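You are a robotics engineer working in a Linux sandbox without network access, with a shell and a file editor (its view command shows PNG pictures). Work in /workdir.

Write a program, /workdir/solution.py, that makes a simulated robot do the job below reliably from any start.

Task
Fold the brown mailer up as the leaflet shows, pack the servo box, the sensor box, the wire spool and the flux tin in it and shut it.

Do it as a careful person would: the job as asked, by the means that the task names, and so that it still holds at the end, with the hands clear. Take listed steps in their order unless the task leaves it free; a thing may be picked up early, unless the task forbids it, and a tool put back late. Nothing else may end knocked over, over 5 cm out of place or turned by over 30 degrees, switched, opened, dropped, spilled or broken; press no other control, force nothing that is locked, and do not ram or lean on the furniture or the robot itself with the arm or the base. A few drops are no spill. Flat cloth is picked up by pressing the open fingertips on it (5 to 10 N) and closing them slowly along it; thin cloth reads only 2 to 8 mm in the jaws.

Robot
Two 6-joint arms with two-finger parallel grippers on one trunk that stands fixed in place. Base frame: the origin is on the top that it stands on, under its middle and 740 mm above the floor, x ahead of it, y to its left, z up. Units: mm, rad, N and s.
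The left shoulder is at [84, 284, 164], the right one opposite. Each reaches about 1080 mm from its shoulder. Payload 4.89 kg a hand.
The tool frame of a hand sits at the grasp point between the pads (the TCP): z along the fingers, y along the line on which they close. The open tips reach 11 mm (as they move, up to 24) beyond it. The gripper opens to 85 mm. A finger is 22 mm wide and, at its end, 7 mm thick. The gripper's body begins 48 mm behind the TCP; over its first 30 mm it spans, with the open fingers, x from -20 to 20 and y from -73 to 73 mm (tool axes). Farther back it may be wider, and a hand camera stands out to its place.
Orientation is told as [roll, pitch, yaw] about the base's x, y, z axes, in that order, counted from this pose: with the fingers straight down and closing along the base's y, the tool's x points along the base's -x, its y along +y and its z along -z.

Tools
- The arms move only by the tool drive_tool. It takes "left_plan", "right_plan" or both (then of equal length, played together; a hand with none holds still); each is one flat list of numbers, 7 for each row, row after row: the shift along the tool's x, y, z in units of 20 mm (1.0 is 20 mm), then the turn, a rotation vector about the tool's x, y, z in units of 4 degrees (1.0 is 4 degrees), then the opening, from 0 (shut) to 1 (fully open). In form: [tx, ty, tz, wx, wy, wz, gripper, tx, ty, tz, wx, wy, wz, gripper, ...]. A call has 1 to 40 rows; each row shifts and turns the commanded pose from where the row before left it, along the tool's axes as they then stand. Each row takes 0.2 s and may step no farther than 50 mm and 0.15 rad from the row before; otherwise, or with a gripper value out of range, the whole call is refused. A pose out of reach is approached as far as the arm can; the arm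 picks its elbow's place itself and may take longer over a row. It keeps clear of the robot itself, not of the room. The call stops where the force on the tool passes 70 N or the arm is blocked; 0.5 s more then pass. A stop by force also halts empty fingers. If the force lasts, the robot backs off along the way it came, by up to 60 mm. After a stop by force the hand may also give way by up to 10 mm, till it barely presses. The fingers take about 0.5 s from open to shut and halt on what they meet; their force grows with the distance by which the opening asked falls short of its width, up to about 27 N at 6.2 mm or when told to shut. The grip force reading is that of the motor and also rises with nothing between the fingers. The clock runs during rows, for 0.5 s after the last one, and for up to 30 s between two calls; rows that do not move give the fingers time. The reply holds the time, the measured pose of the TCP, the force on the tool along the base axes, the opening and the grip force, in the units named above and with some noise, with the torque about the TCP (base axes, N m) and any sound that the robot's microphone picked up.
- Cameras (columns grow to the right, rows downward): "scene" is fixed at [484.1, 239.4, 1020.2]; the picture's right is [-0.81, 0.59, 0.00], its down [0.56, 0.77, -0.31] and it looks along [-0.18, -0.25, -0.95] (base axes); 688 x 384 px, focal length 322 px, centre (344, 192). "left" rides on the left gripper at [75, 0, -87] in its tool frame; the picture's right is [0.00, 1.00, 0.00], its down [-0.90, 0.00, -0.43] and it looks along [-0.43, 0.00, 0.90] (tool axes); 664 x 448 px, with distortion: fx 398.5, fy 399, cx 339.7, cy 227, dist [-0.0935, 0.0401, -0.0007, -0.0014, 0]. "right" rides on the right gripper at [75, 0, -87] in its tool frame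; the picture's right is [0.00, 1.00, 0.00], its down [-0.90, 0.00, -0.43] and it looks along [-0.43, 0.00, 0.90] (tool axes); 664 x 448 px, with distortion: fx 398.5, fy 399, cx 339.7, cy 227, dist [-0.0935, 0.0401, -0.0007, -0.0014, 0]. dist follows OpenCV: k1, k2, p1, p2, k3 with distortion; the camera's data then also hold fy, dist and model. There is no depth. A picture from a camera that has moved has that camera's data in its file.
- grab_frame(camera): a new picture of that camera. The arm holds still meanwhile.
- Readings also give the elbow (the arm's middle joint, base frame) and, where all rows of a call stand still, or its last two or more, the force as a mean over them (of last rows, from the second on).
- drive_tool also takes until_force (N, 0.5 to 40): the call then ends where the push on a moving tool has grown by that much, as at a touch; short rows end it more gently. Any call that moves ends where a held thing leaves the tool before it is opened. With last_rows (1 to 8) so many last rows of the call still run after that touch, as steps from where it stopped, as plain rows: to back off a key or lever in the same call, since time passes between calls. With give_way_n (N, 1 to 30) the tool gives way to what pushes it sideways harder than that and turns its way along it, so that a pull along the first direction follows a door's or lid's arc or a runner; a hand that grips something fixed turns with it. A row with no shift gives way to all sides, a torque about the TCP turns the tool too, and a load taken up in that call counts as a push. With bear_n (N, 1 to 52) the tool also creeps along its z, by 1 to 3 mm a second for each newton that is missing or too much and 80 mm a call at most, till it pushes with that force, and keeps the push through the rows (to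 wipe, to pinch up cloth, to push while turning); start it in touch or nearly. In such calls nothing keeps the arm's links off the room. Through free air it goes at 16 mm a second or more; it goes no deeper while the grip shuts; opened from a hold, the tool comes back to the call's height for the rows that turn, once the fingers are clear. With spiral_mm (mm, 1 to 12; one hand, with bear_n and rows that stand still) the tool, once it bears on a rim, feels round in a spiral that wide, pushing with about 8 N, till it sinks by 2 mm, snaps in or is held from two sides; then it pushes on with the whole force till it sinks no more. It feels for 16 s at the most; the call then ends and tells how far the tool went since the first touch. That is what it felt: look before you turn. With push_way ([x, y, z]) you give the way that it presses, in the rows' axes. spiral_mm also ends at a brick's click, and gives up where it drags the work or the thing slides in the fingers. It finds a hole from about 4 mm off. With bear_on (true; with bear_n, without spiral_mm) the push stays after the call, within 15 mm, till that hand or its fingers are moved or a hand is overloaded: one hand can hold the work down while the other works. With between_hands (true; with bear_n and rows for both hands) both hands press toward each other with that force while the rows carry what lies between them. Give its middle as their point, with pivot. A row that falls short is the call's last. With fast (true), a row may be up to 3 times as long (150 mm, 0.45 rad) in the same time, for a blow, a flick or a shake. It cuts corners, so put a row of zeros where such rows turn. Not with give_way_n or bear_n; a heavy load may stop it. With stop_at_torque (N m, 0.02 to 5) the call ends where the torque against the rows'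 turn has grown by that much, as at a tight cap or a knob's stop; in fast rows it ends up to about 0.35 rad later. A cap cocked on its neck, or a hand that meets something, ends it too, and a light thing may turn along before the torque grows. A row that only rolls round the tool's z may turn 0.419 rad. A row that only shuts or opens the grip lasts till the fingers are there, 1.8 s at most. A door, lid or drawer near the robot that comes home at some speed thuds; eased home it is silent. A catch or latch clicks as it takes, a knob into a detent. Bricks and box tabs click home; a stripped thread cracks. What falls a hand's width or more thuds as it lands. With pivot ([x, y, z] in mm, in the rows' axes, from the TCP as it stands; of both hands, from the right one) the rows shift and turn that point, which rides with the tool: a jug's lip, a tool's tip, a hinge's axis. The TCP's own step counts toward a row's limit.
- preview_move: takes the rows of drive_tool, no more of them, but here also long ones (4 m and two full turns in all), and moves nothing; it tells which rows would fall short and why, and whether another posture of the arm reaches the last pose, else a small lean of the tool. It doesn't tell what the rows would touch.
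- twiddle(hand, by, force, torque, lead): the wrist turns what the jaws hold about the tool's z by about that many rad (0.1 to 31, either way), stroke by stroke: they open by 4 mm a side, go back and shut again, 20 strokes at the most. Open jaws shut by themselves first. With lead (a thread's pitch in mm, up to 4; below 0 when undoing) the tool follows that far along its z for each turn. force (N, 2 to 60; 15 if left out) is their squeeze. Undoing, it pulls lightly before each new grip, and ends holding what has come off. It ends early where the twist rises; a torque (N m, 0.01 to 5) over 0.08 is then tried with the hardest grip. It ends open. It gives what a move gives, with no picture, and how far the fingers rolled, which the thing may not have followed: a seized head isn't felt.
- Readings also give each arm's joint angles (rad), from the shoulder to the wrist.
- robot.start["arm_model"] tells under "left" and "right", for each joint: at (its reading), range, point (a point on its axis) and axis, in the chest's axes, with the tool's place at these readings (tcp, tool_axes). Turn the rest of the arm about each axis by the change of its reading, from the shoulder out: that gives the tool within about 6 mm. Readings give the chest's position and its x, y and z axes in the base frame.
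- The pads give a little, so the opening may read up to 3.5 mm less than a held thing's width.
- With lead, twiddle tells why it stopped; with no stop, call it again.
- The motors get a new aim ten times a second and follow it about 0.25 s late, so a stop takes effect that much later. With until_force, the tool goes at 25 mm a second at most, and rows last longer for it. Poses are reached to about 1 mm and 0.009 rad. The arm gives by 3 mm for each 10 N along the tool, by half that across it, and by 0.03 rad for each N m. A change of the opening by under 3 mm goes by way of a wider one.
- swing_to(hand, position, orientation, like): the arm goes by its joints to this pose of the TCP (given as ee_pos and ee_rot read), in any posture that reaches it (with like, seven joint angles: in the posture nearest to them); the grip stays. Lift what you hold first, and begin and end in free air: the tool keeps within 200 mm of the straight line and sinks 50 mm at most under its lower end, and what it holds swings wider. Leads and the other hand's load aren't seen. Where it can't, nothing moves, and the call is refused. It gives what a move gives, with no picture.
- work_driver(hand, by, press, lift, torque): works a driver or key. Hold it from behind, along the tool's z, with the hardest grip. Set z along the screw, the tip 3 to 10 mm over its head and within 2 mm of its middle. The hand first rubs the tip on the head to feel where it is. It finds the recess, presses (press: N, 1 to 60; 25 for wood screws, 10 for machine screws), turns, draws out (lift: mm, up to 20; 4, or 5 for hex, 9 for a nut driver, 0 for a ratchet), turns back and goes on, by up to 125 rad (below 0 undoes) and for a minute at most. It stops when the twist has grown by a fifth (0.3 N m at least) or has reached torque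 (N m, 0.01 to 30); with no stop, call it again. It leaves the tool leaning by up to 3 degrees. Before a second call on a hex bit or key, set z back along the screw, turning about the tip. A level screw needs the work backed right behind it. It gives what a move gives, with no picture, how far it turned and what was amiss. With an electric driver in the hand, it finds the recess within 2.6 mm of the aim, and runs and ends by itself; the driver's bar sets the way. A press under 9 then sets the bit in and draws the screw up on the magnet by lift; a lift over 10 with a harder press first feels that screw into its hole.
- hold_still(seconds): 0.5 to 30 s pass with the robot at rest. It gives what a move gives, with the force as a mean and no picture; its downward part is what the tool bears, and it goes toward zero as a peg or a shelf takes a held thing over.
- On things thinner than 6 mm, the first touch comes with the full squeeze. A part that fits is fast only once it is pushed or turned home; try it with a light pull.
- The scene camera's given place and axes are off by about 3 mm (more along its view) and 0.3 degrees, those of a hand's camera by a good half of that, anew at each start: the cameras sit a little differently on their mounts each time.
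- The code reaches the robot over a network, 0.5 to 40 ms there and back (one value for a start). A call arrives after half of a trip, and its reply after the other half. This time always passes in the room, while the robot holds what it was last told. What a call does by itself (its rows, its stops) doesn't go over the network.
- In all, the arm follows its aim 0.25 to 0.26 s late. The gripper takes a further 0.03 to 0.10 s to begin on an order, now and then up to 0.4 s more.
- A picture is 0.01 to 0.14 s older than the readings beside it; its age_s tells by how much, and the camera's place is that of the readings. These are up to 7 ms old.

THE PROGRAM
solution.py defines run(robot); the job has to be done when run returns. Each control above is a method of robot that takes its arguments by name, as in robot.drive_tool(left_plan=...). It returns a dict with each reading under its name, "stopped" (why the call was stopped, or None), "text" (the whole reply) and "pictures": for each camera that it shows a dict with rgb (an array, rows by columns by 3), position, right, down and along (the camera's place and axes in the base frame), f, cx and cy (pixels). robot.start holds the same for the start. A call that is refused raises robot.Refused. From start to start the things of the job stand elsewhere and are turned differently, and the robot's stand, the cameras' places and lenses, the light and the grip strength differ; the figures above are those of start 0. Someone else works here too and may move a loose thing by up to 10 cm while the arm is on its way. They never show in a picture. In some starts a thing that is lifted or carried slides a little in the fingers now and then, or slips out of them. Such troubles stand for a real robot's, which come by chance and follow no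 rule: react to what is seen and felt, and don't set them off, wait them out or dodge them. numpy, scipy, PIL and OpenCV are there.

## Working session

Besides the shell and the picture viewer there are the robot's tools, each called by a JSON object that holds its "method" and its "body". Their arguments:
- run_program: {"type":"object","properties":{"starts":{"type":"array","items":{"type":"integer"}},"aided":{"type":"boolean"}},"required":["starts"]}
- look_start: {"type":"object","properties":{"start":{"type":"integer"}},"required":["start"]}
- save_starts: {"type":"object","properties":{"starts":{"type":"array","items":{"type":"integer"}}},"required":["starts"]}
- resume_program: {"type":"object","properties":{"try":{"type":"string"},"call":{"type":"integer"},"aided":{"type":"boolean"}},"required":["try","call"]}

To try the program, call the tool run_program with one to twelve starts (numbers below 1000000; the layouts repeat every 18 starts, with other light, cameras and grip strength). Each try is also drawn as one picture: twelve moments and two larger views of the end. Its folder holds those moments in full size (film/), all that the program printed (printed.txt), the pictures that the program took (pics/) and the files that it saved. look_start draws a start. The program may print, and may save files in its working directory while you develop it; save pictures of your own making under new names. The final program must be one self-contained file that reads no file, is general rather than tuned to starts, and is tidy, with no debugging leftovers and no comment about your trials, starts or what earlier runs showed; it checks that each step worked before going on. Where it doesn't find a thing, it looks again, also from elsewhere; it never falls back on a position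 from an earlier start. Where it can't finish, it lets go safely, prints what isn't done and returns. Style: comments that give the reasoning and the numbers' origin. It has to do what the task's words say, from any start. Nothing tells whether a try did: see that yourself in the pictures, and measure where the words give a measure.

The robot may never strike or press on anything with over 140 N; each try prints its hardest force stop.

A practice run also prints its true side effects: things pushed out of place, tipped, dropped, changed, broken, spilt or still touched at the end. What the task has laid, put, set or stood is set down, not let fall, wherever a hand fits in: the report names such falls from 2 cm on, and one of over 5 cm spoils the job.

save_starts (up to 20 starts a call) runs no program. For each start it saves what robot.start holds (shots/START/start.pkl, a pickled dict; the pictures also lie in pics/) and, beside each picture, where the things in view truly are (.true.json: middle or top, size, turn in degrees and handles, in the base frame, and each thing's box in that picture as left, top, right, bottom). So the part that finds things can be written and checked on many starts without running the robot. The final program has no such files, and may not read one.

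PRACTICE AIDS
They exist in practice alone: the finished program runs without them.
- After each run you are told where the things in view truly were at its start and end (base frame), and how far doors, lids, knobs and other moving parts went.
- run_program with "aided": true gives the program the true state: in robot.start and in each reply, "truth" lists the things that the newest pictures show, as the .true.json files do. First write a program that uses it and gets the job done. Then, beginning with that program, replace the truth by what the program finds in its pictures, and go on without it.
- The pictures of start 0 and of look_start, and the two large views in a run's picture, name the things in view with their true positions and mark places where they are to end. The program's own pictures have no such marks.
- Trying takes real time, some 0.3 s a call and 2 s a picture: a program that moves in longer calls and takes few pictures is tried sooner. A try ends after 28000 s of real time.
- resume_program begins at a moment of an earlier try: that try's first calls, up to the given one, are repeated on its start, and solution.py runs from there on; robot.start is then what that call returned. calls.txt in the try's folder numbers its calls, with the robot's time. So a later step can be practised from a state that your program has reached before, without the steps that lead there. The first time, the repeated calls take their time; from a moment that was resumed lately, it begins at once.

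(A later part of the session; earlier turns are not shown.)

```bash
cd /workdir; ls; wc -l src/*.py dev/*.py
```

```text
__pycache__
build.sh
dev
geo.py
lg.sh
pics
runs
shots
solution.py
src
start0
tab.py
tri.py
    50 src/10_math.py
   137 src/20_arm.py
   128 src/30_mailer.py
   109 src/40_plan.py
    91 src/50_robot.py
   447 src/60_moves.py
    73 src/65_places.py
   216 src/70_work.py
    85 dev/base0.py
    19 dev/chk1.py
    13 dev/chk2.py
    23 dev/draw.py
    21 dev/dry.py
    19 dev/e1.py
    15 dev/e10.py
    24 dev/e2.py
    27 dev/e3.py
    30 dev/e4.py
    24 dev/e5.py
    17 dev/e6.py
    31 dev/e7.py
    27 dev/e8.py
    23 dev/e9.py
    25 dev/f1.py
     8 dev/f2.py
     7 dev/f3.py
    21 dev/fake.py
    13 dev/frac.py
    31 dev/kin.py
     4 dev/sub.py
    29 dev/t1.py
     9 dev/t2.py
    17 dev/v1.py
    21 dev/v2.py
    26 dev/viz.py
    20 dev/why.py
    83 dev/x0.py
     7 dev/x1.py
    32 dev/x2.py
    13 dev/x3.py
  2015 total
```

```bash
cd /workdir; cat src/10_math.py src/20_arm.py src/30_mailer.py src/40_plan.py
```

```text
import functools
import itertools
import re

import cv2
import numpy as np
from scipy import ndimage
from scipy.sparse import csr_matrix
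from scipy.sparse.csgraph import dijkstra
from scipy.spatial.transform import Rotation

# Units: mm, N, s; angles of hinges and tool leans in degrees, all others in rad.
EX, EY, EZ = np.eye(3)
HANDS = ("left", "right")
OTHER = {"left": "right", "right": "left"}
TOOL_DOWN = np.diag([-1.0, 1.0, -1.0])  # the tool's axes at roll = pitch = yaw = 0


class Trouble(Exception):
    """A step cannot be done, or did not work."""


def unit(v):
    v = np.asarray(v, float)
    return v / np.linalg.norm(v, axis=-1, keepdims=True)


def length(v):
    return np.sqrt(np.einsum("...i,...i", v, v))


def turn(axis, degrees):
    return Rotation.from_rotvec(np.asarray(axis, float) * np.radians(degrees)).as_matrix()


def heading(degrees):
    return np.array([np.cos(np.radians(degrees)), np.sin(np.radians(degrees)), 0.0])


def wrap(degrees, period=360.0):
    return (degrees + period / 2) % period - period / 2


def tool_axes(camera_side, lean=0.0, lean_side=0.0):
    """Axes of a tool that points down with its camera toward one heading, and whose
    wrist is then leant by so many degrees toward another."""
    x = heading(camera_side)
    upright = np.column_stack([x, np.cross(-EZ, x), -EZ])
    return turn(np.cross(EZ, heading(lean_side)), lean) @ upright


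# ---------------------------------------------------------------------------- the arms
# Link lengths and joint ranges are those of robot.start["arm_model"]. The left arm is
# the right one's mirror image, so the formulas are written for the right one.
ARM_BASE = np.array([60.0, -420.0, 164.0])
UPPER_ARM, FOREARM, SIDE_STEP, WRIST_STEP, WRIST_TO_TCP = 425.0, 392.0, 134.0, 100.0, 242.0
JOINT_RANGE = np.array([[-2.967, 2.967], [-1.658, 1.954], [0.035, 2.862],
                        [-1.151, 4.764], [-2.967, 2.967], [-3.054, 3.054]])
MIRROR = {"right": np.ones(3), "left": np.array([1.0, -1.0, 1.0])}
FULL_OPENING, FOOT_RADIUS = 85.0, 75.0


def _arm_plane(q1):
    zero = np.zeros_like(q1)
    return (np.stack([np.cos(q1), np.sin(q1), zero], -1),
            np.stack([-np.sin(q1), np.cos(q1), zero], -1))


def _dot(a, b):
    return np.einsum("...i,...i", a, b)


def inverse_kinematics(hand, p, R):
    """Joint angles (elbow up) for arrays of TCP poses, and the slack that is left to the
    nearest joint stop or stretched posture (rad; below 0 if the pose is out of reach)."""
    m = MIRROR[hand]
    x, z = R[..., 0] * m, R[..., 2] * m
    w = p * m - WRIST_TO_TCP * z - ARM_BASE
    radius = np.hypot(w[..., 0], w[..., 1])
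    q1 = np.arctan2(w[..., 1], w[..., 0]) - np.arcsin(SIDE_STEP / np.maximum(radius, 140))
    out, side = _arm_plane(q1)
    q5 = np.arccos(np.clip(_dot(z, side), -1, 1))
    pitch = np.arctan2(-_dot(z, out), -z[..., 2])
    step = out * np.cos(pitch)[..., None] - EZ * np.sin(pitch)[..., None]
    q6 = np.arctan2(_dot(x, np.cross(step, z)), -_dot(x, step))
    a, b = _dot(w - WRIST_STEP * step, out), (w - WRIST_STEP * step)[..., 2]
    cos3 = (a * a + b * b - UPPER_ARM ** 2 - FOREARM ** 2) / (2 * UPPER_ARM * FOREARM)
    q3 = np.arccos(np.clip(cos3, -1, 1))
    q2 = np.arctan2(a, b) - np.arctan2(FOREARM * np.sin(q3), UPPER_ARM + FOREARM * np.cos(q3))
    q = np.stack([q1, q2, q3, q2 + q3 - pitch, q5, q6], -1)
    return q, np.minimum(joint_slack(q), (radius - 175) / 100)


def joint_slack(q):
    stops = np.minimum(q - JOINT_RANGE[:, 0], JOINT_RANGE[:, 1] - q).min(-1) - 0.06
    # With a straight elbow or wrist small tool steps need fast joints.
    singular = np.minimum(q[..., 2] - 0.4, 1.2 - np.abs(q[..., 4] - np.pi / 2))
    return np.minimum(stops, singular)


# The links are wrapped in balls: (link, place along it from 0 to 1, radius).
LINK_BALLS = ([("foot", t, 72) for t in (0.15, 0.55, 1)] + [("shoulder", t, 64) for t in (0.5, 1.1)]
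              + [("upper", t, 52) for t in np.linspace(0.15, 0.85, 6)]
              + [("elbow", t, 60) for t in (-0.1, 0.45, 0.9)]
              + [("fore", t, 42) for t in np.linspace(0.15, 0.87, 7)]
              + [("wrist1", t, 45) for t in (-0.12, 0.45, 1)]
              + [("wrist2", t, 45) for t in (-0.25, 0.4, 1)]
              + [("flange", t, 44) for t in (-0.15, 0.5)])
LINK_RADII = np.array([r for _, _, r in LINK_BALLS], float)
LINK_NAMES = np.array([name for name, _, _ in LINK_BALLS])
LINK_ENDS = {"foot": (0, 1), "shoulder": (1, 2), "upper": (2, 3), "elbow": (3, 4), "fore": (4, 5),
             "wrist1": (5, 6), "wrist2": (6, 7), "flange": (7, 8)}
LINK_WEIGHTS = np.array([(1 - t) * np.eye(9)[LINK_ENDS[name][0]] + t * np.eye(9)[LINK_ENDS[name][1]]
                         for name, t, _ in LINK_BALLS])
LOW_LINKS = np.isin(LINK_NAMES, ("foot", "shoulder", "upper"))
FIXED_LINKS = LINK_NAMES == "foot"
WRIST_LINKS = np.isin(LINK_NAMES, ("wrist1", "wrist2", "flange"))


def forward_kinematics(hand, q):
    """TCP position, tool axes and the centres of the link balls for arrays of joint angles."""
    q1, q2, q3, q4, q5, q6 = (q[..., i, None] for i in range(6))
    out, side = _arm_plane(q[..., 0])
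    pitch = q2 + q3 - q4
    step = out * np.cos(pitch) - EZ * np.sin(pitch)
    z = side * np.cos(q5) - (out * np.sin(pitch) + EZ * np.cos(pitch)) * np.sin(q5)
    x = np.cross(step, z) * np.sin(q6) - step * np.cos(q6)
    base = ARM_BASE + 0 * out
    shoulder = base + 138 * side
    upper_end = shoulder + UPPER_ARM * (out * np.sin(q2) + EZ * np.cos(q2))
    elbow = upper_end - 131 * side
    wrist1 = elbow + FOREARM * (out * np.sin(q2 + q3) + EZ * np.cos(q2 + q3))
    wrist2 = wrist1 + 127 * side
    wrist3 = wrist2 + WRIST_STEP * step
    balls = LINK_WEIGHTS @ np.stack([base * [1, 1, 0], base, shoulder, upper_end, elbow, wrist1, wrist2, wrist3,
                                     wrist3 + 100 * z], -2)
    m = MIRROR[hand]
    x, z, p = x * m, z * m, (wrist3 + WRIST_TO_TCP * z) * m
    return p, np.stack([x, np.cross(z, x), z], -1), balls * m


def tip_reach(opening):
    """How far the fingertips stand beyond the TCP: they swing on links 57 mm long, from
    11 mm when open to 24 mm when shut."""
    return 10.9 + (np.sqrt(57.15 ** 2 - (opening / 2 - 4.9) ** 2) - 43.04) * 0.942


PAD_BALLS = 12  # the first balls of the gripper are its pads, which are meant to touch things


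@functools.lru_cache(64)
def gripper_balls(opening):
    """Centres (tool axes) and radii of balls that wrap the gripper and its camera."""
    y, e = opening / 2, tip_reach(opening)
    swing = 0.8 * (1 - opening / FULL_OPENING)
    knuckle = np.array([0, 30.6 + 31.5 * np.cos(swing), -84 + 28 * np.sin(swing), 14])
    heel = np.array([0, y + 24, e - 58, 13])
    finger = [(x, y + dy, e - back, r) for dy, back, r in ((3, 4.5, 4.5), (7, 15, 7), (7, 30, 8))
              for x in (r - 11, 11 - r)]
    finger += [(0, y + 15, e - 47, 13.5), heel, (heel + knuckle) / 2, knuckle]
    finger += [(x, (y + 21) / 2, (e - 122) / 2, 12) for x in (-8, 8)] + [(0, 22, -84, 20)]
    balls = [(x, s * across, z, r) for x, across, z, r in finger for s in (-1, 1)]
    balls += [(0, 0, -68, 18), (0, 0, -120, 41), (0, 0, -160, 42), (-40, 0, -92, 21), (-40, 0, -112, 21),
              (80, 0, -92, 23), (52, 0, -112, 15)]
    balls = np.array(balls, float)
    return balls[:, :3], balls[:, 3]


@functools.lru_cache(64)
def rough_gripper_balls(opening):
    """A few bigger balls, for first siftings."""
    y = opening / 2
    balls = np.array([(0, s * across, z, r) for s in (-1, 1) for across, z, r in ((y + 5, -8, 13), (y / 2 + 32, -58, 20))]
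                     + [(0, 0, -115, 43), (0, 0, -160, 42), (-38, 0, -102, 23), (80, 0, -92, 23)], float)
    return balls[:, :3], balls[:, 3]


def place_gripper(p, R, opening, rough=False):
    centres, radii = (rough_gripper_balls if rough else gripper_balls)(opening)
    return p[..., None, :] + centres @ np.swapaxes(R, -1, -2), radii


def ball_gap(a, ra, b, rb):
    """Least gap between two sets of balls (their leading dimensions broadcast)."""
    squares = _dot(a, a)[..., :, None] + _dot(b, b)[..., None, :] - 2 * a @ np.swapaxes(b, -1, -2)
    return (np.sqrt(np.maximum(squares, 0)) - ra[:, None] - rb).min((-1, -2))


# ---------------------------------------------------------------------------- the mailer
class Slab:
    """A convex outline in the x-y plane of a frame, so thick to either side."""

    def __init__(self, origin, axes, outline, half):
        self.origin, self.axes, self.half = np.asarray(origin, float), axes, half
        self.outline = np.asarray(outline, float)
        edges = np.roll(self.outline, -1, 0) - self.outline
        normals = unit(edges[:, ::-1] * [1, -1])
        if normals[0] @ (self.outline[0] - self.outline.mean(0)) < 0:
            normals = -normals
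        self.normals, self.offsets = normals, _dot(normals, self.outline)

    def at(self, x, y, z=0.0):
        return self.origin + self.axes @ [x, y, z]

    def corners(self, z=0.0):
        return self.origin + self.outline @ self.axes[:, :2].T + z * self.axes[:, 2]

    def distance(self, points):
        local = (points - self.origin) @ self.axes
        beside = (local[..., :2] @ self.normals.T - self.offsets).max(-1)
        above = np.abs(local[..., 2]) - self.half
        return np.hypot(np.maximum(beside, 0), np.maximum(above, 0)) + np.minimum(np.maximum(beside, above), 0)


def rectangle(x0, x1, y0, y1):
    return [(x0, y0), (x1, y0), (x1, y1), (x0, y1)]


def slab_gap(slabs, centres, radii):
    gap = np.full(centres.shape[:-2], 1e3)
    for slab in slabs:
        gap = np.minimum(gap, (slab.distance(centres) - radii).min(-1))
    return gap


# The blank, as measured in the hand cameras' pictures. Its frame has the origin under the
# middle of the floor panel, x along the long side and y toward the lid.
CARD = 3.0
WALL_Y, SIDE_X, EAR_X, WING_X = 56.4, 93.2, 90.0, 82.0
WALL_HEIGHT = 58.1
LID_Y, TUCK_Y, TUCK_END = 114.4, 224.1, 277.0
TOP_X, INNER_X, INNER_END = 151.3, 158.2, 214.0
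DOUBLE_WALL_X = SIDE_X - (INNER_X - TOP_X) / 2
SIDES = (1, -1)


def _panels():
    """name: (parent, a point of its crease, the way it points from there, outline)."""
    tuck = [(78, TUCK_Y), (78, 255), (75, 266), (67, 274), (56, TUCK_END)]
    panels = {
        "floor": (None, (0, 0), (0, 1), rectangle(-SIDE_X, SIDE_X, -WALL_Y, WALL_Y)),
        "front": ("floor", (0, -WALL_Y), (0, -1), rectangle(-EAR_X, EAR_X, -WALL_Y - WALL_HEIGHT, -WALL_Y)),
        "back": ("floor", (0, WALL_Y), (0, 1), rectangle(-EAR_X, EAR_X, WALL_Y, LID_Y)),
        "lid": ("back", (0, LID_Y), (0, 1), rectangle(-83, 83, LID_Y, TUCK_Y)),
        "tuck": ("lid", (0, TUCK_Y), (0, 1), tuck + [(-x, y) for x, y in tuck[::-1]]),
    }
    ear = np.array([(EAR_X, 60), (141.5, 60), (141.5, 97), (117, 111), (EAR_X, 112)])
    wing = np.array([(WING_X, 116), (100, 123), (110, 131), (120, 143), (132, 165), (132, 202), (WING_X, 219)])
    inner = np.array([(INNER_X, -54), (INNER_END, -51), (INNER_END, 51), (INNER_X, 54)])
    for s in SIDES:
        flip = np.array([s, 1])
        panels["front ear", s] = ("front", (s * EAR_X, -86), (s, 0), ear * flip * [1, -1])
        panels["back ear", s] = ("back", (s * EAR_X, 86), (s, 0), ear * flip)
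        panels["wing", s] = ("lid", (s * WING_X, 180), (s, 0), wing * flip)
        panels["outer", s] = ("floor", (s * SIDE_X, 0), (s, 0), rectangle(SIDE_X, TOP_X, -58, 58) * flip)
        panels["top", s] = (("outer", s), (s * TOP_X, 0), (s, 0), rectangle(TOP_X, INNER_X, -54, 54) * flip)
        panels["inner", s] = (("top", s), (s * INNER_X, 0), (s, 0), inner * flip)
    return panels


PANELS = _panels()
FLAT = {name: 0.0 for name in PANELS}


def fold_up(folds, origin=np.zeros(3), axes=np.eye(3)):
    """The panels as slabs for these crease angles. Each slab keeps the flat blank's x and y
    as its own coordinates, and its z points out of the card's inner face."""
    slabs = {}
    for name, (parent, crease, way, outline) in PANELS.items():
        if parent is None:
            slabs[name] = Slab(origin + axes[:, 2] * CARD / 2, axes, outline, CARD / 2)
        else:
            R = slabs[parent].axes @ turn((way[1], -way[0], 0), folds[name])
            slabs[name] = Slab(slabs[parent].at(*crease) - R @ [*crease, 0], R, outline, CARD / 2)
    return slabs


def rim_points(folds):
    """Points along the outlines of all panels, in the mailer's frame."""
    points = []
    for slab in fold_up(folds).values():
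        corners = slab.corners()
        for a, b in zip(corners, np.roll(corners, -1, 0)):
            points += list(np.linspace(a, b, int(length(b - a) / 40) + 1, endpoint=False))
    return np.array(points)


def placed(places, points):
    """Points of the mailer's frame in the base frame, for an array of places (x, y, yaw)."""
    axes = Rotation.from_rotvec(np.radians(places[:, 2:]) * EZ).as_matrix()
    return places[:, None] * [1, 1, 0] + points @ np.swapaxes(axes, 1, 2), axes


class Mailer:
    """Where the mailer stands on the table, and how far each crease is folded."""

    def __init__(self, x, y, yaw, folds=FLAT):
        self.origin, self.yaw, self.folds = np.array([x, y, 0.0]), wrap(yaw), dict(folds)
        self.place, self.axes = np.array([x, y, self.yaw]), turn(EZ, yaw)

    def moved(self, x, y, yaw):
        return Mailer(x, y, yaw, self.folds)

    def folded(self, changes):
        return Mailer(*self.origin[:2], self.yaw, {**self.folds, **changes})

    def slabs(self):
        return fold_up(self.folds, self.origin, self.axes)

    def to_base(self, p, R):
        return self.origin + p @ self.axes.T, self.axes @ R

    def from_base(self, p):
        return (p - self.origin) @ self.axes


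# ---------------------------------------------------------------------------- keeping clear
# Gaps to be kept (mm). The robot stops an arm short of its own parts, so these need more
# room than the contact alone would.
ROOM_GAP, CARD_GAP, SELF_GAP, HANDS_GAP = 15.0, 3.0, 25.0, 14.0

# The camera mast between the arms: a foot and a bracket (balls), and a pole that leans backward.
MAST_FOOT = np.array([(0, 0, 20, 54), (0, 0, 60, 40), (-60, 0, 95, 32), (-20, 0, 95, 32), (25, 0, 95, 32)], float)
POLE_START, POLE_WAY, POLE_RADIUS = np.array([-12.0, 0, 110]), unit([-0.245, 0, 1]), 22.0


def mast_gap(centres, radii):
    offset = centres - POLE_START
    pole = length(offset - np.maximum(offset @ POLE_WAY, 0)[..., None] * POLE_WAY) - POLE_RADIUS - radii
    return np.minimum(pole.min(-1), ball_gap(centres, radii, MAST_FOOT[:, :3], MAST_FOOT[:, 3]))


class Room:
    """The table top, the walls, and the things that stand on the table, all as slabs."""

    def __init__(self, table, walls, things):
        self.table, self.walls, self.things = table, walls, things

    def on_table(self, points):
        """How far points lie inside the table's edges."""
        return (self.table.offsets - ((points - self.table.origin) @ self.table.axes[:, :2]) @ self.table.normals.T).min(-1)

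    def card_slack(self, points):
        """By how much arrays of the mailer's rim points keep more than the due gap to what stands about.
        Flat card passes under the mast's foot."""
        radii = np.full(points.shape[-2], ROOM_GAP * 0.8)
        raised = points.reshape(-1, len(radii), 3)[0, :, 2] > 2 * CARD
        feet = np.hypot(points[..., 0] - ARM_BASE[0], np.abs(points[..., 1]) + ARM_BASE[1]) - FOOT_RADIUS - radii
        slack = np.minimum(slab_gap(self.walls + self.things, points, radii), feet.min(-1))
        return np.minimum(slack, mast_gap(points[..., raised, :], radii[raised])) if raised.any() else slack

    def arm_slack(self, hand, q, opening, rough=False):
        """By how much arrays of postures keep more than the due gaps to the room and to the
        arm's own links (mm); also their balls, those of the gripper first."""
        p, R, links = forward_kinematics(hand, q)
        grip, grip_radii = place_gripper(p, R, opening, rough)
        balls, radii = np.concatenate([grip, links], -2), np.r_[grip_radii, LINK_RADII]
        none = np.zeros(len(grip_radii), bool)
        moving, low, far = ~np.r_[none, FIXED_LINKS], np.r_[none, LOW_LINKS], np.r_[~none, WRIST_LINKS]
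        moving_balls, moving_radii = balls[..., moving, :], radii[moving]
        slack = np.minimum.reduce([
            slab_gap(self.walls, moving_balls, moving_radii) - ROOM_GAP,
            slab_gap(self.things, moving_balls, moving_radii) - ROOM_GAP / 2,
            (moving_balls[..., 2] - moving_radii)[..., 4 if rough else PAD_BALLS:].min(-1) - CARD_GAP,
            mast_gap(moving_balls, moving_radii) - ROOM_GAP,
            ball_gap(balls[..., far, :], radii[far], balls[..., low, :], radii[low]) - SELF_GAP,
            100 * joint_slack(q)])
        return slack, balls, radii

    def pose_slack(self, hand, p, R, opening, rough=False):
        q, reach = inverse_kinematics(hand, p, R)
        slack, balls, radii = self.arm_slack(hand, q, opening, rough)
        return np.minimum(slack, 100 * reach), q, balls, radii


# Roughly how far (mm) the outermost part moves when each joint turns by 1 rad.
JOINT_SWEEP = np.array([700.0, 750, 550, 300, 260, 110])


def joint_line(a, b, spacing):
    steps = int(np.ceil(length((b - a) * JOINT_SWEEP) / spacing)) + 1
    return a + np.linspace(0, 1, steps + 1)[:, None] * (b - a)


def find_path(hand, start, goal, slack_of):
    """Postures from start to goal, joined by straight lines in joint space, along which
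    slack_of stays positive; None if there are none. A lazy road map: the shortest chain of
    random stopovers is tried, and its blocked legs are struck out."""
    ends = np.array([start, goal])
    end_slack = np.minimum(slack_of(ends) - 1, 0)

    def clear(a, b):
        line = joint_line(a, b, 14)
        # An end that is in a tight spot may be left or entered as long as it gets no tighter.
        near = length((line[:, None] - ends) * JOINT_SWEEP) < 150
        return bool(np.all(slack_of(line) >= (near * end_slack).min(1)))

    if clear(start, goal):
        return [start, goal]
    rng = np.random.default_rng(0)
    for count, spread in ((120, 1.0), (300, 2.0)):
        p, R, _ = forward_kinematics(hand, start + rng.uniform(-0.3, 1.3, (count, 1)).clip(0, 1) * (goal - start))
        p = p + rng.normal(size=(count, 3)) * 60 * spread + EZ * rng.uniform(0, 200, (count, 1))
        R = Rotation.from_rotvec(rng.normal(size=(count, 3)) * 0.15 * spread).as_matrix() @ R
        q, reach = inverse_kinematics(hand, p, R)
        nodes = np.vstack([ends, q[(reach > 0) & (slack_of(q) > 5)]])
        cost = length((nodes[:, None] - nodes) * JOINT_SWEEP) + 60
        tried = set()
        for _ in range(250):
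            before = dijkstra(cost, indices=1, return_predecessors=True)[1]
            if before[0] < 0:
                break
            chain = [0]
            while chain[-1] != 1:
                chain.append(before[chain[-1]])
            for i, j in zip(chain, chain[1:]):
                if (i, j) not in tried and not clear(nodes[i], nodes[j]):
                    cost[i, j] = cost[j, i] = 0
                    break
                tried.add((i, j))
            else:
                return list(nodes[chain])
    return None
```

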